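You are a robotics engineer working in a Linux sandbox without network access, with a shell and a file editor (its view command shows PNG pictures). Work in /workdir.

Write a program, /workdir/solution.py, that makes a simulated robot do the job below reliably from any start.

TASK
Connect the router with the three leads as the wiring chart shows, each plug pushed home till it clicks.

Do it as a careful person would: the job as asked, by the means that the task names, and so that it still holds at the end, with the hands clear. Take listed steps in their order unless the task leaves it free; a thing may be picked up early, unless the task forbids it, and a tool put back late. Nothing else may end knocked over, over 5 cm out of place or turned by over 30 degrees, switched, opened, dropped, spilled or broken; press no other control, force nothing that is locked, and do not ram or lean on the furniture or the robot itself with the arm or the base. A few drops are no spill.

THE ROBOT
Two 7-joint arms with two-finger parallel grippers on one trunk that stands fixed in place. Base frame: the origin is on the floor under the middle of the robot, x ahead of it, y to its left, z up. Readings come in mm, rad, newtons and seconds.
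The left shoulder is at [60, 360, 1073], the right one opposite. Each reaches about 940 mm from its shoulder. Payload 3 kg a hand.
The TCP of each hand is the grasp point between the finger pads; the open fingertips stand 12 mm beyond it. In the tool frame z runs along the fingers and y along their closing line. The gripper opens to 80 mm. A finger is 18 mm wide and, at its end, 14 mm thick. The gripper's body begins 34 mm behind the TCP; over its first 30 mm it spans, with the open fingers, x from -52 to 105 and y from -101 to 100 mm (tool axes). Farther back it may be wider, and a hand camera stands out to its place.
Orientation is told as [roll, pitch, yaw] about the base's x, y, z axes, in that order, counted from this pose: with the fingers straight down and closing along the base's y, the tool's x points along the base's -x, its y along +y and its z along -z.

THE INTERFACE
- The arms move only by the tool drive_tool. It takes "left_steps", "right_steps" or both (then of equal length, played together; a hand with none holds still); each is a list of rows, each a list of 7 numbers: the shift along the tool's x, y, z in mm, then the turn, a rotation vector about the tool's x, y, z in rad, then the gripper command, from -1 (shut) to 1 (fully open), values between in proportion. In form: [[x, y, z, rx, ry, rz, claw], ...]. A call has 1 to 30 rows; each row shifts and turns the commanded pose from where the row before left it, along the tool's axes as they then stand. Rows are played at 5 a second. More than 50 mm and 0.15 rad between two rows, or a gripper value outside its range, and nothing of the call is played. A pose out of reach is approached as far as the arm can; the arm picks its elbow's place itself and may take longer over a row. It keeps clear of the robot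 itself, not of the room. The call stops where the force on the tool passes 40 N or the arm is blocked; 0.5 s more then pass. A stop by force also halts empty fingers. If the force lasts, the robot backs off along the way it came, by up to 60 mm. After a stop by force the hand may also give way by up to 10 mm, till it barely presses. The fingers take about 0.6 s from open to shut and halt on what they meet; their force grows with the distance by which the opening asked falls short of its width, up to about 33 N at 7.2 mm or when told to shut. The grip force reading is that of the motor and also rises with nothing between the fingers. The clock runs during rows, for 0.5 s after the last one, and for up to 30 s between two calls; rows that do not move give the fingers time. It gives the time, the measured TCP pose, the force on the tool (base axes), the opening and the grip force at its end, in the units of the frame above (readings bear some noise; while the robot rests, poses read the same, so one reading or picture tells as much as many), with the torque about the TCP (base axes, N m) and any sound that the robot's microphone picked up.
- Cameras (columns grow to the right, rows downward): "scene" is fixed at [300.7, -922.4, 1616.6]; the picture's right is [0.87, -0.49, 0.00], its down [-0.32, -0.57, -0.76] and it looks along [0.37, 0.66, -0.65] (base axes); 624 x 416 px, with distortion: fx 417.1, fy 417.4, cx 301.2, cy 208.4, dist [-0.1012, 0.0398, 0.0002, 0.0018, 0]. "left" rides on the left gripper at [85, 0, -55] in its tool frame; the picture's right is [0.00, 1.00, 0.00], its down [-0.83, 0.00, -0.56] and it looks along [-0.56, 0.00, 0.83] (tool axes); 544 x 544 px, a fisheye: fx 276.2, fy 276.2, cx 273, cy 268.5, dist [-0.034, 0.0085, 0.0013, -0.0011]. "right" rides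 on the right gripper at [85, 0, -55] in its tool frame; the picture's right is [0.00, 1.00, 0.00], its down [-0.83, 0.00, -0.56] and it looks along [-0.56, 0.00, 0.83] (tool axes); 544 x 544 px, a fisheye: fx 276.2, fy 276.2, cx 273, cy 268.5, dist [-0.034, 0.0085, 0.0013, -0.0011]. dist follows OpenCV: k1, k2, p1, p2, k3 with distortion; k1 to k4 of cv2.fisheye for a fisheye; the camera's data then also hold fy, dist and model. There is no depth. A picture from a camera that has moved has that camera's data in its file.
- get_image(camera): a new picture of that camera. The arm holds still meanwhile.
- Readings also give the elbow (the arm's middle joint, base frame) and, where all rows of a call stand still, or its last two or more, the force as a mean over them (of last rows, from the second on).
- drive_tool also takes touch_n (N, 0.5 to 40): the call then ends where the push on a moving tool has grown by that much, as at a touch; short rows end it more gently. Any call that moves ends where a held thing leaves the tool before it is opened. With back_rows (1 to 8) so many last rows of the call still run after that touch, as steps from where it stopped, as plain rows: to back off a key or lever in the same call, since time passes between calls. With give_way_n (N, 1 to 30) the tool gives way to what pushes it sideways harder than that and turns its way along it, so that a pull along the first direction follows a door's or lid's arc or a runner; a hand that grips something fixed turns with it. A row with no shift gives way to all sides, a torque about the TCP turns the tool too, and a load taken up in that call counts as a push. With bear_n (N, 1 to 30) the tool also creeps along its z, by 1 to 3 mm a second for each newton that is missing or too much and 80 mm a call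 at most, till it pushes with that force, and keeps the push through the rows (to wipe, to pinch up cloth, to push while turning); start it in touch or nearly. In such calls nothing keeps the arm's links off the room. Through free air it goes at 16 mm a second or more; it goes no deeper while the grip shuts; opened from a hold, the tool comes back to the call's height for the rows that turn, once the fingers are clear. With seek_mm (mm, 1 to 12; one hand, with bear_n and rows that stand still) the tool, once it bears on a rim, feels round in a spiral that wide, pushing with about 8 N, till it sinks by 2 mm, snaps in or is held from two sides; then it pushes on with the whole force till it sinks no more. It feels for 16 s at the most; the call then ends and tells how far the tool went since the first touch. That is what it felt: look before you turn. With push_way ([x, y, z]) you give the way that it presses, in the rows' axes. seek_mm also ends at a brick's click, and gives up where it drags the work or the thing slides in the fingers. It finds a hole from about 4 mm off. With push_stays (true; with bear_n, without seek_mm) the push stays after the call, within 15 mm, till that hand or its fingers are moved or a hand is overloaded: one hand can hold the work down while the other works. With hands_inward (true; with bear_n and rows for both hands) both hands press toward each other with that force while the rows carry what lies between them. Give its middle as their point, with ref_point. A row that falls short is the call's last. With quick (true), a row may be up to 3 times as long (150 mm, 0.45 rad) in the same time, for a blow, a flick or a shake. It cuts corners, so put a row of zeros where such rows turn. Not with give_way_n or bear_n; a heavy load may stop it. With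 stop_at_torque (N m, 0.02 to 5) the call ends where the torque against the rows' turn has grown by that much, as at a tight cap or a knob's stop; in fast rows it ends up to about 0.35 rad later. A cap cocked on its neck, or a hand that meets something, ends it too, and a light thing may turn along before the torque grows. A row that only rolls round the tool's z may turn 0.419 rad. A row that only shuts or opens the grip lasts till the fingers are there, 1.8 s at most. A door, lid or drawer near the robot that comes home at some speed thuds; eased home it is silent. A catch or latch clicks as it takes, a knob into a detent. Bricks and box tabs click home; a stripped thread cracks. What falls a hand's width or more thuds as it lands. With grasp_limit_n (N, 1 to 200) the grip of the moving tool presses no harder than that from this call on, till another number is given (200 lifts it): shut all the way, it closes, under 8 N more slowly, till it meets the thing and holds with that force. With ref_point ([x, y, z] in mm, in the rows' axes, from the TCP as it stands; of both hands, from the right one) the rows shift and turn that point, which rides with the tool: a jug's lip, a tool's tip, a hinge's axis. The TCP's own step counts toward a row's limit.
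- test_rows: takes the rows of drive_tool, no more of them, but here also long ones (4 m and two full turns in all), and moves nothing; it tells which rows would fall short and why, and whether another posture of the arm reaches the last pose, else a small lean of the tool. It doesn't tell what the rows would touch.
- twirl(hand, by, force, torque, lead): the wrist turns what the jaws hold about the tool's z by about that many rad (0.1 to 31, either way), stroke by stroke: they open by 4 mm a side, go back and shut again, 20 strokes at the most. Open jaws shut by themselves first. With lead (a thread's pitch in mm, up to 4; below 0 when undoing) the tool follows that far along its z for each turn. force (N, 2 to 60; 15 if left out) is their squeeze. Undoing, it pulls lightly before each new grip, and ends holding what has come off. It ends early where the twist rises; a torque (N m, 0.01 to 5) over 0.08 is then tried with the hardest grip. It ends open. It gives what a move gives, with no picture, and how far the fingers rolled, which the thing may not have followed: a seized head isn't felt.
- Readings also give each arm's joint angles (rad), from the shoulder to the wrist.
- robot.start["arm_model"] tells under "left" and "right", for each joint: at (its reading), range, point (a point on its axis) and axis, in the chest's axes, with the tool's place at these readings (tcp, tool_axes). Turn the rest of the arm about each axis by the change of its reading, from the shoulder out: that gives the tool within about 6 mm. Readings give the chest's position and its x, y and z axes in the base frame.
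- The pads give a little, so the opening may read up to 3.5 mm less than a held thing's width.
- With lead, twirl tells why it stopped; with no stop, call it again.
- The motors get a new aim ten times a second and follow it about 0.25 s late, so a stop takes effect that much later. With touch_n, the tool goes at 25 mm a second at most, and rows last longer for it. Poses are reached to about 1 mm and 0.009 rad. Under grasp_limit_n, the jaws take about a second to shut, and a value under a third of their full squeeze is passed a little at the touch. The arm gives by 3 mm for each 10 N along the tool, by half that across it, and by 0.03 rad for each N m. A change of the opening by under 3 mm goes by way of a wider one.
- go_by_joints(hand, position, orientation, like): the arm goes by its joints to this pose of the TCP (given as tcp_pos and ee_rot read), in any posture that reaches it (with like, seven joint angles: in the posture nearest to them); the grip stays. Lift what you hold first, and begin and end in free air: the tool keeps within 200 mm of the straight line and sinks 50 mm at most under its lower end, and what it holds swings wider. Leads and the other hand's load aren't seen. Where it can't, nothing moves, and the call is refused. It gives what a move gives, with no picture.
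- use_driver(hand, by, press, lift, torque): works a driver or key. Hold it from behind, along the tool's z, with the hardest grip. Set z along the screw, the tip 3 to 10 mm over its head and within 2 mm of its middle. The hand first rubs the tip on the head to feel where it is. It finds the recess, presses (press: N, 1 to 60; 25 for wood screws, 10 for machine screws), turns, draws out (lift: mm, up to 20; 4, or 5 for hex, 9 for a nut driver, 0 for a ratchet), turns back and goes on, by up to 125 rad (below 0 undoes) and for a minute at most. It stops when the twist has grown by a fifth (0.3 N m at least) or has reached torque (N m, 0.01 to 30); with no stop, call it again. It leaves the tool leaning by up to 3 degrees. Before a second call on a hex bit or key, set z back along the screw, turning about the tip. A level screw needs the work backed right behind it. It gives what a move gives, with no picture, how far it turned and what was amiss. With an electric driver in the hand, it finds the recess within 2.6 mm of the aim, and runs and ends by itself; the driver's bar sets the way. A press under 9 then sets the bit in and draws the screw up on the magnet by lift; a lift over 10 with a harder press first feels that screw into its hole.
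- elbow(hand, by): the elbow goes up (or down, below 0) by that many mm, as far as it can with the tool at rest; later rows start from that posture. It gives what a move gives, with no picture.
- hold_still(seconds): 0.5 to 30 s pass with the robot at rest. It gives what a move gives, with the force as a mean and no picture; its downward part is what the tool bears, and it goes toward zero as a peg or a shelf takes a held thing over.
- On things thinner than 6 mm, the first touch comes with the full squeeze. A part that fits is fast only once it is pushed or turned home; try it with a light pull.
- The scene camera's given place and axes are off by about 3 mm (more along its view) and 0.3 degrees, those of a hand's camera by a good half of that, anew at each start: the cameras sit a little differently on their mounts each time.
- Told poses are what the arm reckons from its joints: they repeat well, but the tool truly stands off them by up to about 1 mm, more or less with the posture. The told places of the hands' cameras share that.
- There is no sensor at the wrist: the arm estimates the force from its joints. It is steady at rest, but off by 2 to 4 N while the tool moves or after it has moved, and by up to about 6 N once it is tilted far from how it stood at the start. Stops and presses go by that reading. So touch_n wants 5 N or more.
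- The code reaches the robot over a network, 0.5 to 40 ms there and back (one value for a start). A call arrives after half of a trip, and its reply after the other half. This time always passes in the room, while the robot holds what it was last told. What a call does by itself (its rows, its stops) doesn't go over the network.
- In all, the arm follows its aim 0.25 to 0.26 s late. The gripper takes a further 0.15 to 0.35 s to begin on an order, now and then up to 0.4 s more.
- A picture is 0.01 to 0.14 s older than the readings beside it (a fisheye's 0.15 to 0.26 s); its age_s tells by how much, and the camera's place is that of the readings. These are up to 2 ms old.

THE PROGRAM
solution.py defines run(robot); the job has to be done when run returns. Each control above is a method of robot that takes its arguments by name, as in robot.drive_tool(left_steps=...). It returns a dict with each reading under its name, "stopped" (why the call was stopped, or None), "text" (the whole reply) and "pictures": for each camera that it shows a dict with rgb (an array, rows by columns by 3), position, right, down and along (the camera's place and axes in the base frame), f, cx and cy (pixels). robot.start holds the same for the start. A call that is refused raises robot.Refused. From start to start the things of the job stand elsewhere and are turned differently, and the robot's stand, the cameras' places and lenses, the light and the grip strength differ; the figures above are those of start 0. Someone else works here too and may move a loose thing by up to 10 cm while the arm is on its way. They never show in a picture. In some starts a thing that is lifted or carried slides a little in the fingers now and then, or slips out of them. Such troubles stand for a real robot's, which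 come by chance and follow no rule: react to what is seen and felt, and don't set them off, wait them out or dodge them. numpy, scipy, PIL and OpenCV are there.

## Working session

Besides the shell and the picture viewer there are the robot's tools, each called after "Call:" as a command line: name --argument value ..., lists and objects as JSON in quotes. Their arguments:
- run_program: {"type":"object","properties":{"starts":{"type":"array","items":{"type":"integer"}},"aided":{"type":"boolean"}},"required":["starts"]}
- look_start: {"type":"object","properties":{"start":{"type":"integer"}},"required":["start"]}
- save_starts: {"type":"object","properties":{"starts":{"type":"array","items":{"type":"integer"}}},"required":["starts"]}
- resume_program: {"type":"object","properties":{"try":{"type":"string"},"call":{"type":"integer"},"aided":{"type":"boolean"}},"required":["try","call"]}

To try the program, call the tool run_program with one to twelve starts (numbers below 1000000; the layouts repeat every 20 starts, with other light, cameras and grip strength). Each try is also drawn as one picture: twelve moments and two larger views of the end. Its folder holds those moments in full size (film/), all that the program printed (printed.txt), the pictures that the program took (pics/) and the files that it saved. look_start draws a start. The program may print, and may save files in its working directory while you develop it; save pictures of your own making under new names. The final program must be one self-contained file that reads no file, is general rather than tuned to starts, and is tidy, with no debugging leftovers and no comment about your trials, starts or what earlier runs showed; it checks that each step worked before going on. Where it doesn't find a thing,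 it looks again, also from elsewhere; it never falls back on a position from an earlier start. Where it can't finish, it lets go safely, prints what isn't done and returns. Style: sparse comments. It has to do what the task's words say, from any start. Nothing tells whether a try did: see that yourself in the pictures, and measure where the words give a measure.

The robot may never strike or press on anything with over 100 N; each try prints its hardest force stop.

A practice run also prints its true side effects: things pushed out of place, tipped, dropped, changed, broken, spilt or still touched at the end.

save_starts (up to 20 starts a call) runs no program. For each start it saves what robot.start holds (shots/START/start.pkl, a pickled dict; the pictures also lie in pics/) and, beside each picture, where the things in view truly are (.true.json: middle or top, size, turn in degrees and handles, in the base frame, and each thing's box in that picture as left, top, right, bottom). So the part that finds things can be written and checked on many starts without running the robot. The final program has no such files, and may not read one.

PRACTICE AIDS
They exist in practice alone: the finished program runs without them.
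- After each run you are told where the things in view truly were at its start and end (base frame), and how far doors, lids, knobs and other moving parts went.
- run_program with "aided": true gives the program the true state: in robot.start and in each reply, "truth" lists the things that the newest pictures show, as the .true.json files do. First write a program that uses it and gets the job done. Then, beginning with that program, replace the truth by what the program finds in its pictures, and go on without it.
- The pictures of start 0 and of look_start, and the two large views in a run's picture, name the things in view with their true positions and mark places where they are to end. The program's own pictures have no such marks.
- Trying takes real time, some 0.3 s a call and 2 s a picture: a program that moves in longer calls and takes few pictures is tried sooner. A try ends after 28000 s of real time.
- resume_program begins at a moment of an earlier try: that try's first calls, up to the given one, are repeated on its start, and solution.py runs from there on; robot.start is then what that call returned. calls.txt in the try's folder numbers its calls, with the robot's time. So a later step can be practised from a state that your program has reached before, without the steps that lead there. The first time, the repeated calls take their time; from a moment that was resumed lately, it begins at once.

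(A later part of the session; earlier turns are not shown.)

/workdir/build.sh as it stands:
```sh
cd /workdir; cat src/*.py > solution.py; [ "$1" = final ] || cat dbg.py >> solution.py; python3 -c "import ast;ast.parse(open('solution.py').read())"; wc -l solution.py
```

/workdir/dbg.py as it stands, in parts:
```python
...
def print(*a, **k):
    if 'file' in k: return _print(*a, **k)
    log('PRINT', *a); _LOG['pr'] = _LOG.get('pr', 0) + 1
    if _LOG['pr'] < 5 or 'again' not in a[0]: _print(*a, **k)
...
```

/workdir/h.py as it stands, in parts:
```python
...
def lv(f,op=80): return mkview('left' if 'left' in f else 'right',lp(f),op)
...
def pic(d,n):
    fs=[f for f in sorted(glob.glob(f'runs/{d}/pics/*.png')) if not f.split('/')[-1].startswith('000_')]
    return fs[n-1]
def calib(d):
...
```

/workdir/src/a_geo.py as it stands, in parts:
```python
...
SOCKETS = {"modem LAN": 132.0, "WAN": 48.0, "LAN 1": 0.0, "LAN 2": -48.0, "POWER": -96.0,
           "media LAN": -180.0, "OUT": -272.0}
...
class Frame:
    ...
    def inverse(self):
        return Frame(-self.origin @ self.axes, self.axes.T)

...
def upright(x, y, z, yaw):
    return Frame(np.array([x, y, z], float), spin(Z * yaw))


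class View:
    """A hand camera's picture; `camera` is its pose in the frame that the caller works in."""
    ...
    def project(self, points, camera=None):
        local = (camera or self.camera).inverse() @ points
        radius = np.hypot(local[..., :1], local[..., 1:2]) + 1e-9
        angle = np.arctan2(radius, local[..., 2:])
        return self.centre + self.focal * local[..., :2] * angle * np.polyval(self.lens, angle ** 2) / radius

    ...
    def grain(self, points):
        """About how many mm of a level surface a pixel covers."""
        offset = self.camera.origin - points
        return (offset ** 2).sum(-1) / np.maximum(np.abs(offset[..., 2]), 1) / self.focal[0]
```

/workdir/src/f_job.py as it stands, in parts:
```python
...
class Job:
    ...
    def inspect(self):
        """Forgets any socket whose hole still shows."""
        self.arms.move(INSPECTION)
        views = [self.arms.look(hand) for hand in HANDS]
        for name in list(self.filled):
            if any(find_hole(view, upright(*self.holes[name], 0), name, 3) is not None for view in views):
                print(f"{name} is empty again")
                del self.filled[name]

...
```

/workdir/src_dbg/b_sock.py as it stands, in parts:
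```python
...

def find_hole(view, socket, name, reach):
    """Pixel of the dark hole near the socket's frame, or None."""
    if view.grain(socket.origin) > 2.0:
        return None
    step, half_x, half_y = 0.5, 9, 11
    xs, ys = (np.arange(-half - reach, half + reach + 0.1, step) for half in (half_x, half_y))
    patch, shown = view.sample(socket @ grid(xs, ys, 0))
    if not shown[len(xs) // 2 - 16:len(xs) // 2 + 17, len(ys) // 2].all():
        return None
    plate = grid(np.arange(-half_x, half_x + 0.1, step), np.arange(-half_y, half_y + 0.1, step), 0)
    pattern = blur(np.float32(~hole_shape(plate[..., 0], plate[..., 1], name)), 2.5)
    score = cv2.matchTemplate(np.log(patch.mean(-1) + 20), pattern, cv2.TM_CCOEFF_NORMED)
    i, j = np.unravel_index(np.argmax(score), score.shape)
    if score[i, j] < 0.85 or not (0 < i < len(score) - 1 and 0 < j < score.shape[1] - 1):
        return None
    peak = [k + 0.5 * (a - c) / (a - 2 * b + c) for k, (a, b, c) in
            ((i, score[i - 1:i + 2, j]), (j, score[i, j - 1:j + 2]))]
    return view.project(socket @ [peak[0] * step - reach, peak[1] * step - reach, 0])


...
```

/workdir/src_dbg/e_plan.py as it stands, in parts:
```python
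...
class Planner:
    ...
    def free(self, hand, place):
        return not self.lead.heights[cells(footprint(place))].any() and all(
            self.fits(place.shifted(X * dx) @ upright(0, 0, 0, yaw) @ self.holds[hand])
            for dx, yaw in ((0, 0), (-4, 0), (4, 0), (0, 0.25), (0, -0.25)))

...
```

```bash
cd /workdir && cat src/c_lead.py src/d_arms.py
```

```text
def box(x0, x1, half_y, half_z, bevel=0.0):
    return np.array([[x - np.sign(x) * bevel * i, y * (half_y - bevel * j), z * (half_z - bevel * k)]
                     for x in (x0, x1) for y in (-1, 1) for z in (-1, 1) for i, j, k in 1 - np.eye(3)])


def cone(x0, radius0, x1, radius1):
    ring = np.array([[np.cos(a), np.sin(a)] for a in np.arange(8) * np.pi / 4])
    return np.r_[np.c_[[x0] * 8, ring * radius0], np.c_[[x1] * 8, ring * radius1]]


# Plug frame: origin in the middle of the body, x towards the nose, z up while it lies.
WIDTH = {"blue": 15.0, "yellow": 15.0, "black": 13.0}
NOSE = {"blue": 13.0, "yellow": 13.0, "black": 10.0}
HALF_BODY, LYING = 14.0, TABLE + 6.5
RELIEF = cone(-HALF_BODY, 4.4, -24, 3.0)
MAP_X, MAP_Y = np.arange(-240, -36, 1.0), np.arange(-540, 230, 1.0)
TOP_X, TOP_Y = (-216, -38), (-540, 208)


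def ramp(values, low, high):
    return np.clip((values - low) / (high - low), 0, 1)


def disc(size):
    return cv2.getStructuringElement(cv2.MORPH_ELLIPSE, (size, size))


def add_colours(view, wood):
    """Gives the view a 0..1 map for each lead's colour, judged against the wood; returns the wood's colour."""
    top, shown = view.sample(grid(np.arange(-205, -50, 3.0), np.arange(-420, 195, 3.0), TABLE))
    if shown.mean() > 0.15 and view.camera.origin[2] > 40:
        wood = np.median(top[shown], 0)
    ratio = (view.rgb + 8) / (wood + 8)
    tone = np.log(ratio)
    cold = tone[..., 2] - tone[..., 0]
    green = tone[..., 1] - (tone[..., 0] + tone[..., 2]) / 2
    plain = np.float32((np.abs(cold) < 0.15) & (np.abs(green) < 0.07) & (view.free > 0))
    light = 1.0
    for sigma, trust in ((45, 0.01), (16, 0.25)):
        light = (blur(plain * ratio[..., 1], sigma) + trust * light) / (blur(plain, sigma) + trust)
    ratio /= light[..., None]
    blue = ramp(cold, 0.55, 1.0)
    black = ramp(1.7 * ratio[..., 0] - 0.7 * ratio[..., 2], 0.72, 0.36) * ramp(ratio[..., 1], 0.85, 0.65)
    black *= (0.65 + 0.35 * ramp(cold, 0, 0.2)) * (1 - cv2.dilate(ramp(cold, 0.7, 1.0), np.ones((3, 3))))
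    view.colours = {"blue": blue, "yellow": ramp(green - cold / 2, 0.2, 0.7), "black": black}
    return wood


def outside(pixels, corners):
    """Signed distance of the pixels from the outline round the corners."""
    hull = corners[cv2.convexHull(corners.astype(np.float32), returnPoints=False)[:, 0]]
    edges = np.roll(hull, -1, 0) - hull
    normals = unit(edges[:, ::-1] * [1, -1] + 1e-12)
    return (pixels @ normals.T - (hull * normals).sum(1)).max(1)


def fit_plug(views, colour, guess, free=(0, 1, 5)):
    """Fits the plug's outline to the views in the chosen degrees of freedom; returns its pose and the misfit."""
    body = box(-HALF_BODY, HALF_BODY, WIDTH[colour] / 2 - 0.2, 6.3, bevel=1.2)
    nose = cone(HALF_BODY, 2.8, 24, 2.8) if colour == "black" else box(HALF_BODY, 27, 6.2, 4.2)
    weight = np.array([1, 1, 1, 0.05, 0.05, 0.05])[list(free)]

    def moved(values):
        full = np.zeros(6)
        full[list(free)] = values * weight
        return guess @ nudge(full)

    def errors(values):
        pose, misses = moved(values), [values * 0.05]
        for view, pixels, seen in patches:
            gap = np.minimum(*(outside(pixels, view.project(pose @ part)) for part in (body, RELIEF)))
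            if (pose.inverse() @ view.camera.origin)[0] > HALF_BODY:
                gap = np.maximum(gap, -outside(pixels, view.project(pose @ nose)))
            misses.append(0.5 - 0.5 * np.tanh(gap / softness) - seen)
        return np.concatenate(misses)

    for margin, softness in ((6, 3.0), (3.5, 1.2)):
        patches = []
        for view in views:
            area = np.zeros_like(view.free)
            zone = view.project(guess @ box(-22, HALF_BODY + margin, 7 + margin, 6.5))
            cv2.fillConvexPoly(area, cv2.convexHull(np.clip(zone, -999, 999).astype(np.int32)), 1)
            rows, columns = np.nonzero(area & view.free)
            if len(rows) > max(0.4 * area.sum(), 60):
                patches.append((view, np.c_[columns, rows].astype(float), view.colours[colour][rows, columns]))
        if not patches:
            return guess, 1.0
        fit = least_squares(errors, np.zeros(len(free)), diff_step=None, max_nfev=15, ftol=1e-3)
        guess = moved(fit.x)
    return guess, np.mean(np.abs(fit.fun) > 0.5) if np.abs(fit.x).max() < 5 else 1.0


def plug_candidates(seen):
    """Plug-like spots of a colour map, best first."""
    offsets = grid(np.arange(-34, 35.0), np.arange(-34, 35.0), 0)
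    angles = np.radians(np.arange(0, 360, 10))
    scores = []
    for angle in angles:
        x, y, _ = np.moveaxis(offsets @ spin(Z * angle), -1, 0)
        y = np.abs(y)
        parts = (((np.abs(x) < 12) & (y < 5.5), 1.0), ((-30 < x) & (x < -18) & (y < 2), 0.25),
                 ((-30 < x) & (x < 20) & (11 < y) & (y < 15), -0.7), ((19 < x) & (x < 30) & (y < 7), -0.4),
                 ((-28 < x) & (x < -20) & (6 < y) & (y < 10), -0.3))
        scores.append(cv2.filter2D(seen, -1, np.float32(sum(w * part / part.sum() for part, w in parts))))
    best, which = np.max(scores, 0), np.argmax(scores, 0)
    peaks = np.argwhere((best == cv2.dilate(best, np.ones((31, 31)))) & (best > 0.65))
    peaks = sorted(peaks, key=lambda peak: -best[tuple(peak)])[:5]
    return [upright(MAP_X[i], MAP_Y[j], LYING, angles[which[i, j]]) for i, j in peaks]


def cells(points):
    return tuple(np.clip(np.rint(points[..., k] - axis[0]), 0, len(axis) - 1).astype(int)
                 for k, axis in enumerate((MAP_X, MAP_Y)))


def trace(seen, first, second):
    """The cheapest way through a colour map from one plug to the other."""
    cost = 1 + 12 * (1 - blur(seen, 1.0)) ** 2
    index = np.arange(cost.size).reshape(cost.shape)
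    links = ((index[1:], index[:-1], 1), (index[:, 1:], index[:, :-1], 1),
             (index[1:, 1:], index[:-1, :-1], 1.41), (index[1:, :-1], index[:-1, 1:], 1.41))
    a, b = (np.concatenate([link[k].ravel() for link in links]) for k in (0, 1))
    lengths = np.concatenate([np.full(link[0].size, link[2]) for link in links])
    graph = coo_matrix((lengths * (cost.flat[a] + cost.flat[b]), (a, b)), (cost.size, cost.size))
    start, way = index[cells(second.origin)], [index[cells(first.origin)]]
    before = dijkstra(graph.tocsr(), directed=False, indices=start, return_predecessors=True)[1]
    while way[-1] != start:
        way.append(before[way[-1]])
    i, j = np.unravel_index(way, cost.shape)
    return np.c_[MAP_X[i], MAP_Y[j], np.full(len(i), TABLE)]


@dataclass
class Lead:
    colour: str
    plugs: dict
    path: np.ndarray
    whole: bool
    covered: bool
    heights: np.ndarray


def colour_maps(views):
    points = grid(MAP_X, MAP_Y, TABLE + 5)
    maps, total = {colour: 0 for colour in CHART}, 1e-12
    for view in views:
        weight = view.sample(points)[1] / view.grain(points) ** 6
        total = total + weight
        for colour in CHART:
            maps[colour] = maps[colour] + weight * view.sample(points, view.colours[colour])[0]
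    maps = {colour: np.float32(seen / total) for colour, seen in maps.items()}
    maps["black"] *= (points[..., 0] > TOP_X[0] - 4) & (points[..., 1] < TOP_Y[1])
    return maps


def nearest_view(views, pose):
    return [min(views, key=lambda view: view.grain(pose.origin))]


def obstacles(foreign, ends):
    """Height map of what is in the way, guessed from its breadth."""
    foreign = np.uint8(foreign)
    foreign[MAP_X < TOP_X[0] + 2] = 0
    for end in ends:
        foreign[cells(end @ grid(np.arange(-14, 31, 0.5), np.arange(-8, 8.1, 0.5), 0))] = 0
    return np.max([height * cv2.dilate(cv2.erode(foreign, disc(size)), disc(size + 4))
                   for size, height in ((3, 6.0), (9, 13.5), (21, 18.0))], 0)


def find_lead(views, maps, colour):
    """What lies on the table of that lead; it is whole if both plugs lie there, pointing outwards."""
    fits = [fit_plug(nearest_view(views, guess), colour, guess) for guess in plug_candidates(maps[colour])]
    ends = sorted([pose for pose, misfit in fits if misfit < 0.13][:2], key=lambda pose: -pose.origin[1])
    hands = HANDS[1:] if len(ends) == 1 and ends[0].origin[1] < -60 else HANDS
    plugs = dict(zip(hands, ends))
    other = np.max([maps[name] for name in CHART if name != colour], 0)
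    if len(ends) == 2 and all(SIDE[hand] * plug.axes[1, 0] > 0.5 for hand, plug in plugs.items()):
        path = trace(maps[colour], *ends)
        own = maps[colour][cells(path)]
        off_path = np.ones(other.shape, bool)
        off_path[cells(path)] = False
        gap = ndimage.distance_transform_edt(off_path)
        if np.mean(own > 0.3) > 0.7:
            covered = np.sum((other[cells(path)] > 0.4) & (own < 0.4)) > 1
            foreign = (other > 0.5) & (gap > 4) | (maps[colour] > 0.5) & (gap > 13)
            return Lead(colour, plugs, path, True, covered, obstacles(foreign, ends))
    return Lead(colour, plugs, np.zeros((0, 3)), False, False, obstacles(other > 0.5, ends))


class Trouble(Exception):
    """A step that did not work."""


def angle_between(first, second):
    return Rotation.from_matrix(first.axes.T @ second.axes).magnitude()


def clicked(reply):
    return "snap" in str(reply.get("heard"))


class Arms:
    """The robot, with poses and views in the board frame once that is known.

    `held` gives, for each hand with a plug, the tool's pose in that plug's frame.
    """

    def __init__(self, robot):
        self.robot, self.state = robot, dict(robot.start)
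        self.board = upright(0, 0, 0, 0)
        self.mounts = {hand: upright(0, 0, 0, 0) for hand in HANDS}
        self.opening = {hand: 80.0 for hand in HANDS}
        self.held, self.wood, self.at_rest = {}, {}, True

    def tool(self, hand):
        axes = Rotation.from_euler("xyz", self.state[hand + "_ee_rot"]).as_matrix() @ DOWN
        return self.board.inverse() @ Frame(np.array(self.state[hand + "_tcp_pos"], float), axes)

    def width(self, hand):
        return self.state[hand + "_grip_width"]

    def rest(self, seconds):
        self.state.update(self.robot.hold_still(seconds=seconds))
        self.at_rest = True

    def raw_view(self, hand, picture=None):
        if not self.at_rest:
            self.rest(0.5)
        picture = picture or self.robot.get_image(camera=hand)["pictures"][hand]
        return View(hand, picture, self.board @ self.tool(hand), self.width(hand))

    def look(self, hand):
        view = self.raw_view(hand)
        view.camera = self.board.inverse() @ view.told @ self.mounts[hand]
        self.wood[hand] = add_colours(view, self.wood.get(hand))
        return view

    def rows(self, goals, step, swing=0.14):
        """Rows that take the hands straight to their goals, all together."""
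        ways = {hand: self.tool(hand).inverse() @ goal for hand, goal in goals.items()}
        turns = {hand: Rotation.from_matrix(way.axes).as_rotvec() for hand, way in ways.items()}
        count = max(max(np.linalg.norm(ways[hand].origin) / step, np.linalg.norm(turns[hand]) / swing) for hand in ways)
        count = min(int(count) + 1, 30)
        return {hand + "_steps": [[*(way.origin @ spin(turns[hand] * k / count) / count).tolist(),
                                   *(turns[hand] / count).tolist(), self.opening[hand] / 40 - 1] for k in range(count)]
                for hand, way in ways.items()}

    def drive(self, **arguments):
        reply = self.robot.drive_tool(**arguments)
        self.state.update(reply)
        self.at_rest = False
        for hand in list(self.held):
            if self.width(hand) < 10.5 and not clicked(reply):
                self.let_go(hand)
                raise Trouble(f"the plug slipped out of the {hand} hand")
        return reply

    def approach(self, goals, step):
        """Goes towards the goals, a dict of hand to pose, as far as the arms reach."""
        if stopped := self.drive(**self.rows(goals, step))["stopped"]:
            raise Trouble(stopped)

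    def move(self, *legs, step=40.0):
        for goals in legs:
            self.approach(goals, step)
            for hand, goal in goals.items():
                if self.miss(hand, goal) > 12 or angle_between(self.tool(hand), goal) > 0.12:
                    raise Trouble(f"the {hand} hand fell short")

    def miss(self, hand, goal):
        return np.linalg.norm(self.tool(hand).origin - goal.origin)

    def lower(self, hand, goal, slack=2.5):
        """Goes the last stretch gently; a touch before its end is trouble."""
        self.drive(**self.rows({hand: goal}, step=12), touch_n=10)
        if self.miss(hand, goal) > slack:
            raise Trouble(f"the {hand} hand met something {self.miss(hand, goal):.0f} mm short")

    def grip(self, hand, opening):
        self.opening[hand] = opening
        self.drive(**{hand + "_steps": [[0, 0, 0, 0, 0, 0, opening / 40 - 1]] * 2})

    def take(self, hand, plug, width):
        self.grip(hand, 0.0)
        if abs(self.width(hand) - width + 0.7) > 1.2:
            self.let_go(hand)
            raise Trouble(f"the {hand} hand did not get the plug squarely")
        self.held[hand] = plug.inverse() @ self.tool(hand)

    def let_go(self, hand):
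        self.held.pop(hand, None)
        self.grip(hand, 26.0)

    def let_all_go(self):
        for hand in list(self.held):
            self.let_go(hand)

    def push(self, hand):
        """Presses the held plug down, feeling for the hole; True if it clicks."""
        return clicked(self.drive(**{hand + "_steps": [[0, 0, 0, 0, 0, 0, -1]] * 3}, bear_n=20, seek_mm=6,
                                  push_way=(-Z @ self.tool(hand).axes).tolist()))

    def reaches(self, goals):
        return "stretched" not in self.robot.test_rows(**self.rows(goals, step=60))["text"]
```

```bash
cd /workdir && cat src/e_plan.py; cat dbg.py; ls runs | tail -30; ls runs/019_start61/pics | tail
```

```text
def slanted(degrees):
    """Tool axes over a plug that points along x: fingers leaning towards the nose, camera over the nose."""
    return turn(Y, -degrees) @ np.diag([1.0, -1.0, -1.0])


def heading(pose):
    return np.arctan2(pose.axes[1, 0], pose.axes[0, 0])


def facing(x, y, z, yaw=0, pitch=0):
    return Frame(np.array([x, y, z], float), turn(Z, yaw) @ turn(Y, -pitch) @ DOWN)


def backed(tool, by):
    return tool @ upright(0, 0, -by, 0)


def raised(tool, by=0):
    """A nearly upright pose over a tool at the table; it leaves room for the other hand."""
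    return upright(*tool.origin, heading(tool)) @ Frame(np.array([-10.0, 0, 25 + by]), slanted(5))


def squared(hand, x, y):
    return upright(x, y, LYING, SIDE[hand] * np.pi / 2)


def footprint(plug, back=-24):
    return plug @ grid(np.arange(back, 28, 3.0), np.array([-7.0, 0, 7.0]), 0)


# Tool poses in the plug's frame. OFFER and HALF each cover half of the body, so one hand can pass it to the other.
ABOUT = upright(0, 0, 0, np.pi)
GRASP = Frame(np.array([-4.0, 0, 10.0]), slanted(42))
PINCH = Frame(np.array([0, 0, 12.4]), slanted(0))
HALF = Frame(np.array([-8.0, 0, 12.0]), slanted(42))
OFFER = ABOUT @ HALF
# The shut hand as a rake, in the frame of the fingertips' near edge.
RAKE = Frame(turn(Y, -20) @ DOWN @ [-9, 0, -11.8], turn(Y, -20) @ DOWN)
PALM = np.array([[x, y, z] for x in (-32, 32) for y in np.linspace(-104, 104, 27) for z in (-35, -60, -95)])
FINGER = np.array([[x, y, z] for x in np.linspace(-9, 9, 10) for y in np.linspace(0, 14, 8) for z in (11.8, 5, -3)])
PLAY, FRONT, LENGTH = 10.0, -200.0, 380.0
FAR_END = {"left": np.array([-164.0, 160, LYING]), "right": np.array([-164.0, -350, LYING])}


class Planner:
    """Works out where a hand has room at a lying lead, and how to make room."""

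    def __init__(self, lead, holds, filled):
        self.lead, self.holds = lead, holds
        self.arches = [(SOCKETS[second] - 40, SOCKETS[first] + 40) for first, second in CHART.values()
                       if first in filled or second in filled]

    def room(self, tool, opening):
        """The least height of fingers and palm over what lies or stands under them."""
        finger = FINGER + Y * opening / 2
        points = tool @ np.r_[PALM, finger, finger * [1, -1, 1]]
        x, y, z = points.T
        row = (y > -322) & (y < 182)
        under = [self.lead.heights[cells(points)], 11 * (row & (x > -39.5)), 49 * (row & (x > -34))]
        under += [250 * ((x > -11) & (y > low) & (y < high)) for low, high in self.arches]
        return (z - TABLE - np.max(under, 0)).min()

    def fits(self, tool):
        return self.room(tool, WIDTH[self.lead.colour] + PLAY) >= 0

    def cramped(self):
        return [hand for hand, plug in self.lead.plugs.items() if not self.fits(plug @ self.holds[hand])]

    def pinch(self, hand):
        """The hold from straight above that lets the wrist square the plug up, if there is room for it."""
        plug = self.lead.plugs[hand]
        hold = ABOUT @ PINCH if -90 < np.degrees(SIDE[hand] * heading(plug)) < 55 else PINCH
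        return hold if self.fits(plug @ hold) else None

    def rake_spot(self, edge, highest):
        lift = max(0, 0.5 - self.room(edge @ RAKE, 0))
        return edge.shifted(Z * lift) if edge.origin[2] + lift <= TABLE + highest else None

    def stroke(self, hand, all_the_way=False):
        """Where the fingertips go down behind the plug or its cable, and how far they then draw it."""
        lead, plug = self.lead, self.lead.plugs[hand]
        yaw = heading(plug) % np.pi - np.pi / 2
        shifts = []
        for shift in np.arange(6, plug.origin[0] - FRONT + 1, 3.0):
            if shift > 8 and lead.heights[cells(footprint(plug, -30) - X * shift)].any():
                break
            if self.fits(squared(hand, plug.origin[0] - shift, plug.origin[1]) @ self.holds[hand]):
                shifts.append(shift)
        if not shifts or abs(yaw) > 0.9:
            return None
        way = shifts[-1 if all_the_way else len(shifts) * 3 // 5] / 1.07
        for back in (14, 7, 0):
            behind = upright(*(plug @ (-X * back))[:2], TABLE + 3, yaw) @ upright(WIDTH[lead.colour] / 2 + 3, 0, 0, 0)
            if edge := self.rake_spot(behind, 8.5):
                return edge, way
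        path = lead.path[::SIDE[hand]]
        for k in range(45, len(path) // 2, 3):
            if edge := self.rake_spot(upright(path[k - 16:k + 16, 0].max() + 6, path[k, 1], TABLE + 2, 0), 2.5):
                return edge, min(way + 4, 35.0)
        return None

    def free(self, hand, place):
        return not self.lead.heights[cells(footprint(place))].any() and all(
            self.fits(place.shifted(X * dx) @ upright(0, 0, 0, yaw) @ self.holds[hand])
            for dx, yaw in ((0, 0), (-4, 0), (4, 0), (0, 0.25), (0, -0.25)))

    def places(self, hand, near, cost=lambda place: 0):
        """Places with room for the grasp, the nearest first."""
        places = [squared(hand, x, y) for x in np.arange(FRONT, -144, 4)
                  for y in near[1] + np.arange(-80, 81, 8) if -385 < y < TOP_Y[1] - 25]
        places.sort(key=lambda place: np.linalg.norm(place.origin[:2] - near[:2]) + cost(place))
        return (place for place in places if self.free(hand, place))

    def place_nearby(self, hand):
        """A better place for this plug that leaves the other one where it is."""
        plug, other = self.lead.plugs[hand].origin, self.lead.plugs[OTHER[hand]].origin
        span = np.clip(np.linalg.norm(plug - other), LENGTH - 30, LENGTH - 2)
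        return next(self.places(hand, plug, lambda place: 2 * abs(np.linalg.norm(place.origin - other) - span)), None)

    def place_at_end(self, hand, inward=0):
        """A place for this plug at its end of the table, if possible with room for the one that trails behind."""
        near = FAR_END[hand] - SIDE[hand] * inward * Y
        for place in self.places(hand, near):
            if self.free(OTHER[hand], place @ upright(-LENGTH, 0, 0, np.pi)):
                return place
        return next(self.places(hand, near), squared(hand, *near[:2]))




np.set_printoptions(precision=1, suppress=True, linewidth=250)
_LOG = {'n': 0, 't': 0, 'p': 0}
def log(*a):
    with open('log.txt', 'a') as f:
        print('%3d %5.1f p%d' % (_LOG['n'], _LOG['t'], _LOG['p']), *[round(float(x), 3) if isinstance(x, (float, np.floating)) else x for x in a], file=f)
class _Spy:
    def __init__(s, r): s._r = r; s.start = r.start; s.Refused = r.Refused
    def __getattr__(s, k):
        fn = getattr(s._r, k)
        def call(**kw):
            rep = fn(**kw); _LOG['n'] += 1; _LOG['t'] = rep.get('time', _LOG['t'])
            if k == 'get_image': _LOG['p'] += 1
            if k == 'test_rows': log('   .test', rep['text'][:300])
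            elif k != 'get_image':
                hs = [h for h in HANDS if h + '_steps' in kw or kw.get('hand') == h]
                log('   .' + k[:5], {a: b for a, b in kw.items() if 'steps' not in a and a != 'push_way'} or '', *[f"{h[0]} {rep[h+'_tcp_pos']} w{rep[h+'_grip_width']} F{rep[h+'_ft_force']}" for h in hs], 'STOP ' + str(rep['stopped']) if rep['stopped'] else '', 'HEARD ' + str(rep['heard']) if rep.get('heard') else '')
            if k == 'drive_tool' and 'short' in rep['text']: log('SHORT', [l for l in rep['text'].split(chr(10)) if 'short' in l][0][:220])
            t = rep.get('truth')
            if t and k == 'get_image':
                t = t['things'] if isinstance(t, dict) else t
                log('   .truth', kw['camera'], ' '.join(f"{x['name'][:3]}{[int(c) for c in x['centre']]}y{x['yaw']:.0f}t{x['tilt']}" for x in sorted(t, key=lambda x: x['name']) if 'plug' in x['name'] or 'remote' in x['name']))
            return rep
        return call
_print = print
def print(*a, **k):
    if 'file' in k: return _print(*a, **k)
    log('PRINT', *a); _LOG['pr'] = _LOG.get('pr', 0) + 1
    if _LOG['pr'] < 5 or 'again' not in a[0]: _print(*a, **k)
_run = run
def run(robot):
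    _run(_Spy(robot))
013_start45
013_start47
014_start40
014_start41
014_start44
014_start46
014_start48
014_start49
014_start50
014_start51
014_start52
014_start56
014_start57
014_start58
015_start51
016_start51
017_start51
018_start51
019_start53
019_start54
019_start55
019_start59
019_start60
019_start61
019_start62
019_start63
019_start64
019_start67
019_start71
019_start77
288_right.json
288_right.png
298_left.json
298_left.png
307_right.json
307_right.png
316_left.json
316_left.png
317_right.json
317_right.png
```

```bash
cd /workdir && python3 - <<'E'
from h import *
d='019_start61'
b,m,hs=calib(d)
n=len([f for f in glob.glob(f'runs/{d}/pics/*.png') if not f.split('/')[-1].startswith('000_')])
ims=[]
for k in (n-1,n):
    v=lv(pic(d,k),26); v.camera=b.inverse()@v.told@m[v.hand]
    im=np.uint8(v.rgb*(0.5+0.5*v.free[...,None])).copy()
    for name in SOCKETS:
        p=v.project(hs[name]).astype(int); cv2.circle(im,tuple(map(int,p)),4,(255,0,0),1)
        print(v.hand,name,p,round(float(v.grain(hs[name])),2))
    print(v.camera.origin)
    ims.append(im)
cv2.imwrite('v/insp.png',np.hstack(ims)[:,:,::-1])
E
```

```text
left modem LAN [325 266] 1.93
left WAN [238 266] 1.88
left LAN 1 [191 266] 2.03
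left LAN 2 [148 267] 2.3
left POWER [111 267] 2.69
left media LAN [ 60 267] 3.68
left OUT [ 21 267] 5.18
[-226.1   80.6  135.5]
right modem LAN [512 269] 4.63
right WAN [473 269] 3.37
right LAN 1 [443 269] 2.82
right LAN 2 [408 269] 2.39
right POWER [367 269] 2.08
right media LAN [281 269] 1.85
right OUT [187 268] 2.03
[-224.4 -188.9  133.8]
```

View /workdir/v/insp.png

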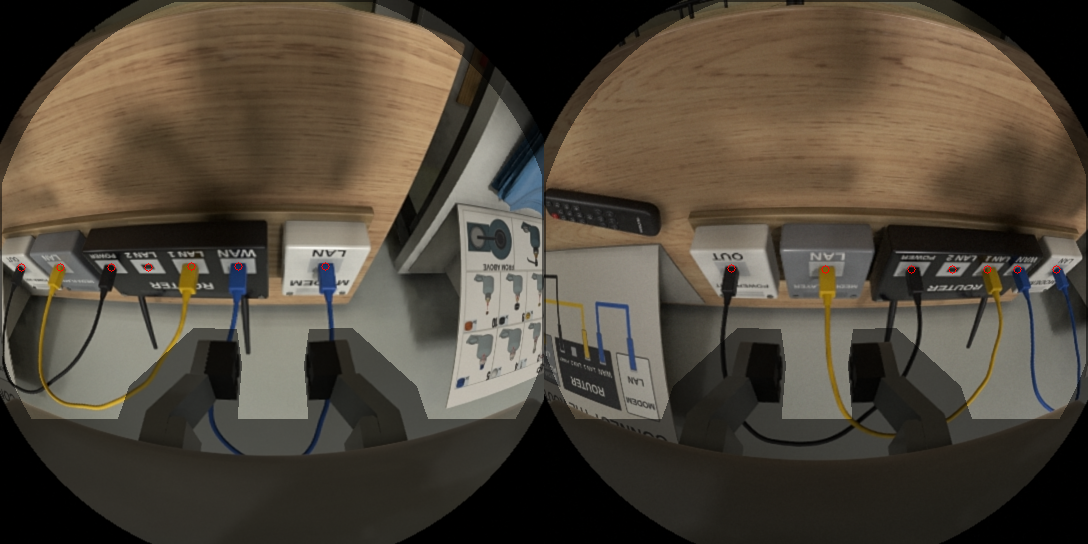

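```bash
cd /workdir && cat > t27.py <<'E'
from h import *
import cv2
orig=cv2.matchTemplate; rec=[]
def spy(*a):
    r=orig(*a); rec.append(r.max()); return r
g0=View.grain
View.grain=lambda s,p: g0(s,p)/1.17
out={n:[] for n in SOCKETS}
for d in sorted(glob.glob('runs/01[349]_*')):
    d=d[5:]; b,m,hs=calib(d)
    n=len([f for f in glob.glob(f'runs/{d}/pics/*.png') if not f.split('/')[-1].startswith('000_')])
    vs=[]
    for k in (n-1,n):
        v=lv(pic(d,k),26); v.camera=b.inverse()@v.told@m[v.hand]; vs.append(v)
    cv2.matchTemplate=spy
    for name in SOCKETS:
        rec.clear(); [find_hole(v,upright(*hs[name],0),name,3) for v in vs]
        out[name].append(max(rec,default=np.nan))
    cv2.matchTemplate=orig
for n,v in out.items(): print(n,np.round(100*np.nanpercentile(v,[0,50,100])),np.isnan(v).sum())
print('empty, survey views')
out={n:[] for n in SOCKETS}
View.grain=g0
for d in sorted(glob.glob('runs/01[349]_*')):
    d=d[5:]; b,m,hs=calib(d)
    vs=[]
    for k in (9,10):
        v=lv(pic(d,k),80); v.camera=b.inverse()@v.told@m[v.hand]; vs.append(v)
    cv2.matchTemplate=spy
    for name in SOCKETS:
        rec.clear(); [find_hole(v,upright(*hs[name],0),name,3) for v in vs]
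        out[name].append(max(rec,default=np.nan))
    cv2.matchTemplate=orig
for n,v in out.items(): print(n,np.round(100*np.nanpercentile(v,[0,50,100])),np.isnan(v).sum())
E
python3 t27.py
```

```text
modem LAN [64. 69. 73.] 0
WAN [70. 72. 73.] 0
LAN 1 [60. 66. 69.] 0
LAN 2 [97. 98. 99.] 2
POWER [46. 48. 51.] 0
media LAN [55. 68. 74.] 0
OUT [48. 50. 51.] 0
empty, survey views
modem LAN [97. 98. 99.] 0
WAN [98. 99. 99.] 0
LAN 1 [nan nan nan] 36
LAN 2 [nan nan nan] 36
POWER [98. 98. 98.] 34
media LAN [96. 98. 99.] 0
OUT [90. 95. 98.] 0
numpy/lib/_nanfunctions_impl.py:1406: RuntimeWarning: All-NaN slice encountered
  return _nanquantile_unchecked(
```

```bash
cd /workdir && python3 - <<'E'
p='src/b_sock.py'; s=open(p).read()
s=s.replace('def find_hole(view, socket, name, reach):','def find_hole(view, socket, name, reach, coarsest=2.0):')
s=s.replace('if view.grain(socket.origin) > 2.0:','if view.grain(socket.origin) > coarsest:')
open(p,'w').write(s)
p='src/f_job.py'; s=open(p).read()
old="""            if any(find_hole(view, upright(*self.holes[name], 0), name, 3) is not None for view in views):
"""
new="""            socket = upright(*self.holes[name], 0)
            if any(find_hole(view, socket, name, 3, coarsest=2.3) is not None for view in views):
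"""
assert old in s
s=s.replace(old,new)
open(p,'w').write(s)
E
sh build.sh final && awk 'length>120' solution.py | wc -l && grep -n "truth\|open(\|log(" solution.py; cp solution.py v/final_a.py
```

```text
989 solution.py
0
152:    score = cv2.matchTemplate(np.log(patch.mean(-1) + 20), pattern, cv2.TM_CCOEFF_NORMED)
231:    tone = np.log(ratio)
```

Call:
run_program --starts '[100,101,102,103,104,105,106,107,108,109]'

```text
start 100: the program ran to its end; ended at 198 s after 154 calls; force stops 0; side effects: none; picture: runs/020_start100/film.png
truly, at the start (base frame, mm): blue lead middle [694.0, -12.0, 803.0]; blue plug middle [697.0, 180.0, 806.0], turned -1.0 degrees; blue plug middle [692.0, -205.0, 806.0], turned 179.0 degrees; yellow lead middle [598.0, 0.0, 803.0]; yellow plug middle [603.0, 193.0, 806.0], turned -1.0 degrees; yellow plug middle [593.0, -192.0, 806.0], turned 179.0 degrees; black lead middle [621.0, -153.0, 803.0]; black plug middle [632.0, 38.0, 806.0], turned -3.0 degrees; black plug middle [610.0, -343.0, 806.0], turned 177.0 degrees; remote control middle [720.0, -400.0, 809.0], turned 160.0 degrees; folded blue t-shirt middle [652.0, 508.0, 771.0], turned -89.0 degrees
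truly, at the end (base frame, mm): blue lead middle [786.0, 119.0, 962.0]; blue plug middle [783.0, 169.0, 859.0], turned 89.0 degrees; blue plug middle [783.0, 86.0, 858.0], turned 91.0 degrees; yellow lead middle [787.0, -60.0, 954.0]; yellow plug middle [783.0, 38.0, 859.0], turned 89.0 degrees; yellow plug middle [783.0, -143.0, 859.0], turned 90.0 degrees; black lead middle [785.0, -154.0, 955.0]; black plug middle [783.0, -58.0, 860.0], turned 90.0 degrees; black plug middle [783.0, -235.0, 860.0], turned 91.0 degrees; remote control middle [720.0, -400.0, 809.0], turned 160.0 degrees; folded blue t-shirt middle [652.0, 508.0, 771.0], turned -89.0 degrees
truly, parts that move: top sideboard drawer slides from 0 (shut) to 308 (open) mm: 0 at the start, 0 to 0 on the way, 0 at the end; left sideboard door turns from 0 (shut) to 108 (open) degrees: 0 at the start, 0 to 0 on the way, 0 at the end; middle sideboard drawer slides from 0 (shut) to 308 (open) mm: 0 at the start, 0 to 0 on the way, 0 at the end; yellow spray button slides from 0 (shut) to 5 (open) mm: -0 at the start, -0 to -0 on the way, -0 at the end

start 101: the program ran to its end; ended at 252 s after 189 calls; force stops 0; side effects: none; picture: runs/020_start101/film.png
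truly, at the start (base frame, mm): blue lead middle [658.0, 3.0, 804.0]; blue plug middle [601.0, 186.0, 806.0], turned 12.0 degrees; blue plug middle [708.0, -181.0, 806.0], turned -171.0 degrees; yellow lead middle [654.0, -2.0, 803.0]; yellow plug middle [667.0, 189.0, 806.0], turned -7.0 degrees; yellow plug middle [666.0, -194.0, 806.0], turned -172.0 degrees; black lead middle [611.0, -84.0, 803.0]; black plug middle [630.0, 101.0, 807.0], turned -17.0 degrees; black plug middle [646.0, -269.0, 806.0], turned -161.0 degrees; remote control middle [720.0, -400.0, 809.0], turned 160.0 degrees
truly, at the end (base frame, mm): blue lead middle [785.0, 119.0, 962.0]; blue plug middle [783.0, 169.0, 859.0], turned 90.0 degrees; blue plug middle [783.0, 86.0, 859.0], turned 90.0 degrees; yellow lead middle [784.0, -60.0, 954.0]; yellow plug middle [783.0, 38.0, 859.0], turned 89.0 degrees; yellow plug middle [783.0, -143.0, 859.0], turned 90.0 degrees; black lead middle [786.0, -154.0, 955.0]; black plug middle [783.0, -58.0, 860.0], turned 89.0 degrees; black plug middle [783.0, -235.0, 860.0], turned 90.0 degrees; remote control middle [720.0, -400.0, 809.0], turned 160.0 degrees; folded blue t-shirt middle [652.0, 509.0, 771.0], turned -89.0 degrees
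truly, parts that move: top sideboard drawer slides from 0 (shut) to 308 (open) mm: 0 at the start, 0 to 0 on the way, 0 at the end; yellow spray button slides from 0 (shut) to 5 (open) mm: -0 at the start, -0 to -0 on the way, -0 at the end; left sideboard door turns from 0 (shut) to 108 (open) degrees: 0 at the start, 0 to 0 on the way, 0 at the end

start 102: the program ran to its end; ended at 338 s after 248 calls; force stops 0; side effects: none; picture: runs/020_start102/film.png
truly, at the start (base frame, mm): blue lead middle [708.0, -26.0, 803.0]; blue plug middle [719.0, 166.0, 806.0], turned -3.0 degrees; blue plug middle [697.0, -218.0, 806.0], turned 177.0 degrees; yellow lead middle [646.0, -1.0, 803.0]; yellow plug middle [633.0, 191.0, 806.0], turned 4.0 degrees; yellow plug middle [659.0, -193.0, 806.0], turned -176.0 degrees; black lead middle [605.0, -146.0, 803.0]; black plug middle [606.0, 45.0, 806.0], turned 0.0 degrees; black plug middle [604.0, -337.0, 806.0], turned 180.0 degrees; remote control middle [720.0, -400.0, 809.0], turned 160.0 degrees
truly, at the end (base frame, mm): blue lead middle [787.0, 117.0, 962.0]; blue plug middle [784.0, 169.0, 859.0], turned 90.0 degrees; blue plug middle [783.0, 86.0, 858.0], turned 90.0 degrees; yellow lead middle [789.0, -63.0, 953.0]; yellow plug middle [783.0, 38.0, 859.0], turned 90.0 degrees; yellow plug middle [783.0, -143.0, 858.0], turned 92.0 degrees; black lead middle [791.0, -155.0, 955.0]; black plug middle [783.0, -58.0, 860.0], turned 90.0 degrees; black plug middle [783.0, -235.0, 860.0], turned 90.0 degrees; remote control middle [720.0, -400.0, 809.0], turned 160.0 degrees; folded blue t-shirt middle [652.0, 508.0, 771.0], turned -89.0 degrees
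truly, parts that move: top sideboard drawer slides from 0 (shut) to 308 (open) mm: 0 at the start, 0 to 0 on the way, 0 at the end; left sideboard door turns from 0 (shut) to 108 (open) degrees: 0 at the start, 0 to 0 on the way, 0 at the end; yellow spray button slides from 0 (shut) to 5 (open) mm: -0 at the start, -0 to -0 on the way, -0 at the end
Trying again: the plug slipped out of the right hand
Trying again: the plug slipped out of the right hand

start 103: the program ran to its end; ended at 320 s after 240 calls; force stops 0; side effects: none; picture: runs/020_start103/film.png
truly, at the start (base frame, mm): blue lead middle [712.0, 65.0, 803.0]; blue plug middle [717.0, 257.0, 806.0], turned -2.0 degrees; blue plug middle [706.0, -128.0, 806.0], turned 178.0 degrees; yellow lead middle [651.0, 34.0, 803.0]; yellow plug middle [647.0, 227.0, 806.0], turned 1.0 degrees; yellow plug middle [655.0, -158.0, 806.0], turned -179.0 degrees; black lead middle [619.0, -56.0, 803.0]; black plug middle [624.0, 135.0, 806.0], turned -1.0 degrees; black plug middle [615.0, -247.0, 806.0], turned 179.0 degrees; remote control middle [720.0, -350.0, 809.0], turned 160.0 degrees
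truly, at the end (base frame, mm): blue lead middle [782.0, 165.0, 961.0]; blue plug middle [783.0, 219.0, 859.0], turned 90.0 degrees; blue plug middle [783.0, 136.0, 859.0], turned 90.0 degrees; yellow lead middle [785.0, -10.0, 954.0]; yellow plug middle [783.0, 88.0, 859.0], turned 90.0 degrees; yellow plug middle [783.0, -93.0, 858.0], turned 90.0 degrees; black lead middle [788.0, -104.0, 955.0]; black plug middle [783.0, -8.0, 860.0], turned 89.0 degrees; black plug middle [783.0, -185.0, 860.0], turned 91.0 degrees; remote control middle [720.0, -350.0, 809.0], turned 160.0 degrees; folded blue t-shirt middle [652.0, 558.0, 771.0], turned -89.0 degrees
truly, parts that move: top sideboard drawer slides from 0 (shut) to 308 (open) mm: 0 at the start, 0 to 0 on the way, 0 at the end; yellow spray button slides from 0 (shut) to 5 (open) mm: -0 at the start, -0 to -0 on the way, -0 at the end; left sideboard door turns from 0 (shut) to 108 (open) degrees: 0 at the start, 0 to 0 on the way, 0 at the end
Trying again: the blue plug did not click into modem LAN

start 104: the program ran to its end; ended at 294 s after 222 calls; force stops 0; side effects: none; picture: runs/020_start104/film.png
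truly, at the start (base frame, mm): blue lead middle [712.0, -3.0, 803.0]; blue plug middle [702.0, 190.0, 806.0], turned 3.0 degrees; blue plug middle [732.0, -194.0, 806.0], turned -171.0 degrees; yellow lead middle [653.0, -1.0, 803.0]; yellow plug middle [641.0, 190.0, 806.0], turned 0.0 degrees; yellow plug middle [700.0, -187.0, 806.0], turned -159.0 degrees; black lead middle [620.0, -138.0, 803.0]; black plug middle [614.0, 53.0, 806.0], turned 3.0 degrees; black plug middle [630.0, -329.0, 806.0], turned -177.0 degrees; remote control middle [720.0, -400.0, 809.0], turned 160.0 degrees; wiring chart middle [884.0, -555.0, 933.0], turned -90.0 degrees
truly, at the end (base frame, mm): blue lead middle [788.0, 118.0, 962.0]; blue plug middle [783.0, 169.0, 859.0], turned 90.0 degrees; blue plug middle [783.0, 86.0, 858.0], turned 90.0 degrees; yellow lead middle [784.0, -60.0, 954.0]; yellow plug middle [783.0, 38.0, 859.0], turned 89.0 degrees; yellow plug middle [783.0, -143.0, 859.0], turned 90.0 degrees; black lead middle [787.0, -155.0, 955.0]; black plug middle [783.0, -58.0, 860.0], turned 89.0 degrees; black plug middle [783.0, -235.0, 860.0], turned 90.0 degrees; remote control middle [720.0, -400.0, 809.0], turned 160.0 degrees; folded blue t-shirt middle [652.0, 508.0, 771.0], turned -89.0 degrees; folded blue t-shirt middle [655.0, 512.0, 750.0], turned -91.0 degrees
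truly, parts that move: top sideboard drawer slides from 0 (shut) to 308 (open) mm: 0 at the start, 0 to 0 on the way, 0 at the end; left sideboard door turns from 0 (shut) to 108 (open) degrees: 0 at the start, 0 to 0 on the way, 0 at the end; middle sideboard drawer slides from 0 (shut) to 308 (open) mm: 0 at the start, 0 to 0 on the way, 0 at the end

start 105: the program ran to its end; ended at 211 s after 165 calls; force stops 0; side effects: none; picture: runs/020_start105/film.png
truly, at the start (base frame, mm): blue lead middle [709.0, 44.0, 803.0]; blue plug middle [709.0, 236.0, 806.0], turned 0.0 degrees; blue plug middle [709.0, -149.0, 806.0], turned 180.0 degrees; yellow lead middle [655.0, 87.0, 803.0]; yellow plug middle [633.0, 279.0, 806.0], turned 6.0 degrees; yellow plug middle [676.0, -104.0, 806.0], turned -174.0 degrees; black lead middle [609.0, -17.0, 803.0]; black plug middle [599.0, 174.0, 806.0], turned 3.0 degrees; black plug middle [619.0, -207.0, 806.0], turned -177.0 degrees; remote control middle [720.0, -300.0, 809.0], turned 160.0 degrees
truly, at the end (base frame, mm): blue lead middle [786.0, 220.0, 962.0]; blue plug middle [783.0, 269.0, 858.0], turned 90.0 degrees; blue plug middle [783.0, 186.0, 858.0], turned 90.0 degrees; yellow lead middle [784.0, 41.0, 954.0]; yellow plug middle [783.0, 138.0, 858.0], turned 90.0 degrees; yellow plug middle [782.0, -43.0, 859.0], turned 90.0 degrees; black lead middle [786.0, -54.0, 955.0]; black plug middle [783.0, 42.0, 860.0], turned 90.0 degrees; black plug middle [783.0, -135.0, 860.0], turned 89.0 degrees; remote control middle [720.0, -300.0, 809.0], turned 160.0 degrees; folded blue t-shirt middle [652.0, 609.0, 771.0], turned -89.0 degrees; folded blue t-shirt middle [655.0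, 613.0, 750.0], turned -91.0 degrees
truly, parts that move: top sideboard drawer slides from 0 (shut) to 308 (open) mm: 0 at the start, 0 to 0 on the way, 0 at the end; left sideboard door turns from 0 (shut) to 108 (open) degrees: 0 at the start, 0 to 0 on the way, 0 at the end; yellow spray button slides from 0 (shut) to 5 (open) mm: -0 at the start, -0 to -0 on the way, -0 at the end

start 106: the program ran to its end; ended at 213 s after 165 calls; force stops 0; side effects: none; picture: runs/020_start106/film.png
truly, at the start (base frame, mm): blue lead middle [693.0, 15.0, 803.0]; blue plug middle [672.0, 206.0, 806.0], turned 6.0 degrees; blue plug middle [714.0, -176.0, 806.0], turned -174.0 degrees; yellow lead middle [641.0, -10.0, 803.0]; yellow plug middle [609.0, 180.0, 806.0], turned 9.0 degrees; yellow plug middle [672.0, -199.0, 806.0], turned -171.0 degrees; black lead middle [620.0, -109.0, 803.0]; black plug middle [582.0, 78.0, 806.0], turned 18.0 degrees; black plug middle [634.0, -299.0, 806.0], turned -178.0 degrees; remote control middle [720.0, -400.0, 809.0], turned 160.0 degrees
truly, at the end (base frame, mm): blue lead middle [786.0, 118.0, 962.0]; blue plug middle [783.0, 169.0, 859.0], turned 90.0 degrees; blue plug middle [783.0, 86.0, 859.0], turned 92.0 degrees; yellow lead middle [784.0, -60.0, 954.0]; yellow plug middle [783.0, 38.0, 859.0], turned 91.0 degrees; yellow plug middle [783.0, -143.0, 858.0], turned 90.0 degrees; black lead middle [786.0, -154.0, 955.0]; black plug middle [783.0, -58.0, 860.0], turned 89.0 degrees; black plug middle [783.0, -235.0, 860.0], turned 90.0 degrees; remote control middle [720.0, -400.0, 809.0], turned 160.0 degrees; folded blue t-shirt middle [652.0, 508.0, 771.0], turned -89.0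 degrees; folded blue t-shirt middle [655.0, 512.0, 750.0], turned -91.0 degrees
truly, parts that move: top sideboard drawer slides from 0 (shut) to 308 (open) mm: 0 at the start, 0 to 0 on the way, 0 at the end; left sideboard door turns from 0 (shut) to 108 (open) degrees: 0 at the start, 0 to 0 on the way, 0 at the end; yellow spray button slides from 0 (shut) to 5 (open) mm: -0 at the start, -0 to -0 on the way, -0 at the end

start 107: the program ran to its end; ended at 215 s after 168 calls; force stops 0; side effects: none; picture: runs/020_start107/film.png
truly, at the start (base frame, mm): blue lead middle [660.0, -44.0, 803.0]; blue plug middle [654.0, 148.0, 806.0], turned 2.0 degrees; blue plug middle [666.0, -236.0, 806.0], turned -178.0 degrees; yellow lead middle [614.0, -65.0, 803.0]; yellow plug middle [597.0, 127.0, 806.0], turned 5.0 degrees; yellow plug middle [630.0, -256.0, 806.0], turned -175.0 degrees; black lead middle [569.0, -184.0, 803.0]; black plug middle [566.0, 7.0, 806.0], turned 1.0 degrees; black plug middle [573.0, -375.0, 806.0], turned -179.0 degrees; remote control middle [670.0, -450.0, 809.0], turned 160.0 degrees; folded blue t-shirt middle [602.0, 458.0, 771.0], turned -89.0 degrees
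truly, at the end (base frame, mm): blue lead middle [734.0, 69.0, 962.0]; blue plug middle [733.0, 119.0, 859.0], turned 90.0 degrees; blue plug middle [733.0, 36.0, 859.0], turned 90.0 degrees; yellow lead middle [734.0, -110.0, 954.0]; yellow plug middle [733.0, -12.0, 859.0], turned 90.0 degrees; yellow plug middle [733.0, -193.0, 859.0], turned 90.0 degrees; black lead middle [736.0, -204.0, 955.0]; black plug middle [733.0, -108.0, 860.0], turned 90.0 degrees; black plug middle [733.0, -285.0, 860.0], turned 91.0 degrees; remote control middle [670.0, -450.0, 809.0], turned 160.0 degrees; folded blue t-shirt middle [602.0, 458.0, 771.0], turned -89.0 degrees
truly, parts that move: top sideboard drawer slides from 0 (shut) to 308 (open) mm: 0 at the start, 0 to 0 on the way, 0 at the end; left sideboard door turns from 0 (shut) to 108 (open) degrees: 0 at the start, 0 to 0 on the way, 0 at the end; middle sideboard drawer slides from 0 (shut) to 308 (open) mm: 0 at the start, 0 to 0 on the way, 0 at the end; yellow spray button slides from 0 (shut) to 5 (open) mm: -0 at the start, -0 to -0 on the way, -0 at the end

start 108: the program ran to its end; ended at 226 s after 176 calls; force stops 0; side effects: none; picture: runs/020_start108/film.png
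truly, at the start (base frame, mm): blue lead middle [702.0, -48.0, 803.0]; blue plug middle [692.0, 144.0, 806.0], turned 3.0 degrees; blue plug middle [711.0, -241.0, 806.0], turned -177.0 degrees; yellow lead middle [652.0, -7.0, 803.0]; yellow plug middle [637.0, 185.0, 806.0], turned 4.0 degrees; yellow plug middle [666.0, -199.0, 806.0], turned -176.0 degrees; black lead middle [600.0, -18.0, 803.0]; black plug middle [605.0, 172.0, 806.0], turned -2.0 degrees; black plug middle [594.0, -209.0, 806.0], turned 178.0 degrees
truly, at the end (base frame, mm): blue lead middle [785.0, 119.0, 962.0]; blue plug middle [783.0, 169.0, 859.0], turned 89.0 degrees; blue plug middle [783.0, 86.0, 859.0], turned 90.0 degrees; yellow lead middle [785.0, -60.0, 954.0]; yellow plug middle [783.0, 38.0, 858.0], turned 90.0 degrees; yellow plug middle [783.0, -143.0, 858.0], turned 90.0 degrees; black lead middle [787.0, -154.0, 955.0]; black plug middle [783.0, -58.0, 860.0], turned 91.0 degrees; black plug middle [783.0, -235.0, 860.0], turned 91.0 degrees; remote control middle [720.0, -400.0, 809.0], turned 160.0 degrees; folded blue t-shirt middle [652.0, 508.0, 771.0], turned -89.0 degrees; folded blue t-shirt middle [655.0, 512.0, 750.0], turned -91.0 degrees
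truly, parts that move: top sideboard drawer slides from 0 (shut) to 308 (open) mm: 0 at the start, 0 to 0 on the way, 0 at the end; left sideboard door turns from 0 (shut) to 108 (open) degrees: 0 at the start, 0 to 0 on the way, 0 at the end

start 109: the program ran to its end; ended at 226 s after 181 calls; force stops 0; side effects: none; picture: runs/020_start109/film.png
truly, at the start (base frame, mm): blue lead middle [660.0, -104.0, 803.0]; blue plug middle [669.0, 88.0, 806.0], turned -3.0 degrees; blue plug middle [651.0, -296.0, 806.0], turned 177.0 degrees; yellow lead middle [604.0, -73.0, 803.0]; yellow plug middle [622.0, 119.0, 806.0], turned -5.0 degrees; yellow plug middle [586.0, -264.0, 806.0], turned 175.0 degrees; black lead middle [570.0, -170.0, 803.0]; black plug middle [582.0, 20.0, 806.0], turned -4.0 degrees; black plug middle [558.0, -361.0, 806.0], turned 176.0 degrees; remote control middle [670.0, -450.0, 809.0], turned 160.0 degrees
truly, at the end (base frame, mm): blue lead middle [740.0, 69.0, 962.0]; blue plug middle [733.0, 119.0, 858.0], turned 90.0 degrees; blue plug middle [734.0, 36.0, 859.0], turned 90.0 degrees; yellow lead middle [737.0, -110.0, 954.0]; yellow plug middle [733.0, -12.0, 858.0], turned 90.0 degrees; yellow plug middle [733.0, -193.0, 858.0], turned 90.0 degrees; black lead middle [739.0, -205.0, 955.0]; black plug middle [734.0, -108.0, 861.0], turned 89.0 degrees; black plug middle [733.0, -285.0, 860.0], turned 89.0 degrees; remote control middle [670.0, -450.0, 809.0], turned 160.0 degrees; folded blue t-shirt middle [602.0, 458.0, 771.0], turned -89.0 degrees
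truly, parts that move: top sideboard drawer slides from 0 (shut) to 308 (open) mm: 0 at the start, 0 to 0 on the way, 0 at the end; yellow spray button slides from 0 (shut) to 5 (open) mm: -0 at the start, -0 to -0 on the way, -0 at the end; left sideboard door turns from 0 (shut) to 108 (open) degrees: 0 at the start, 0 to 0 on the way, 0 at the end
```

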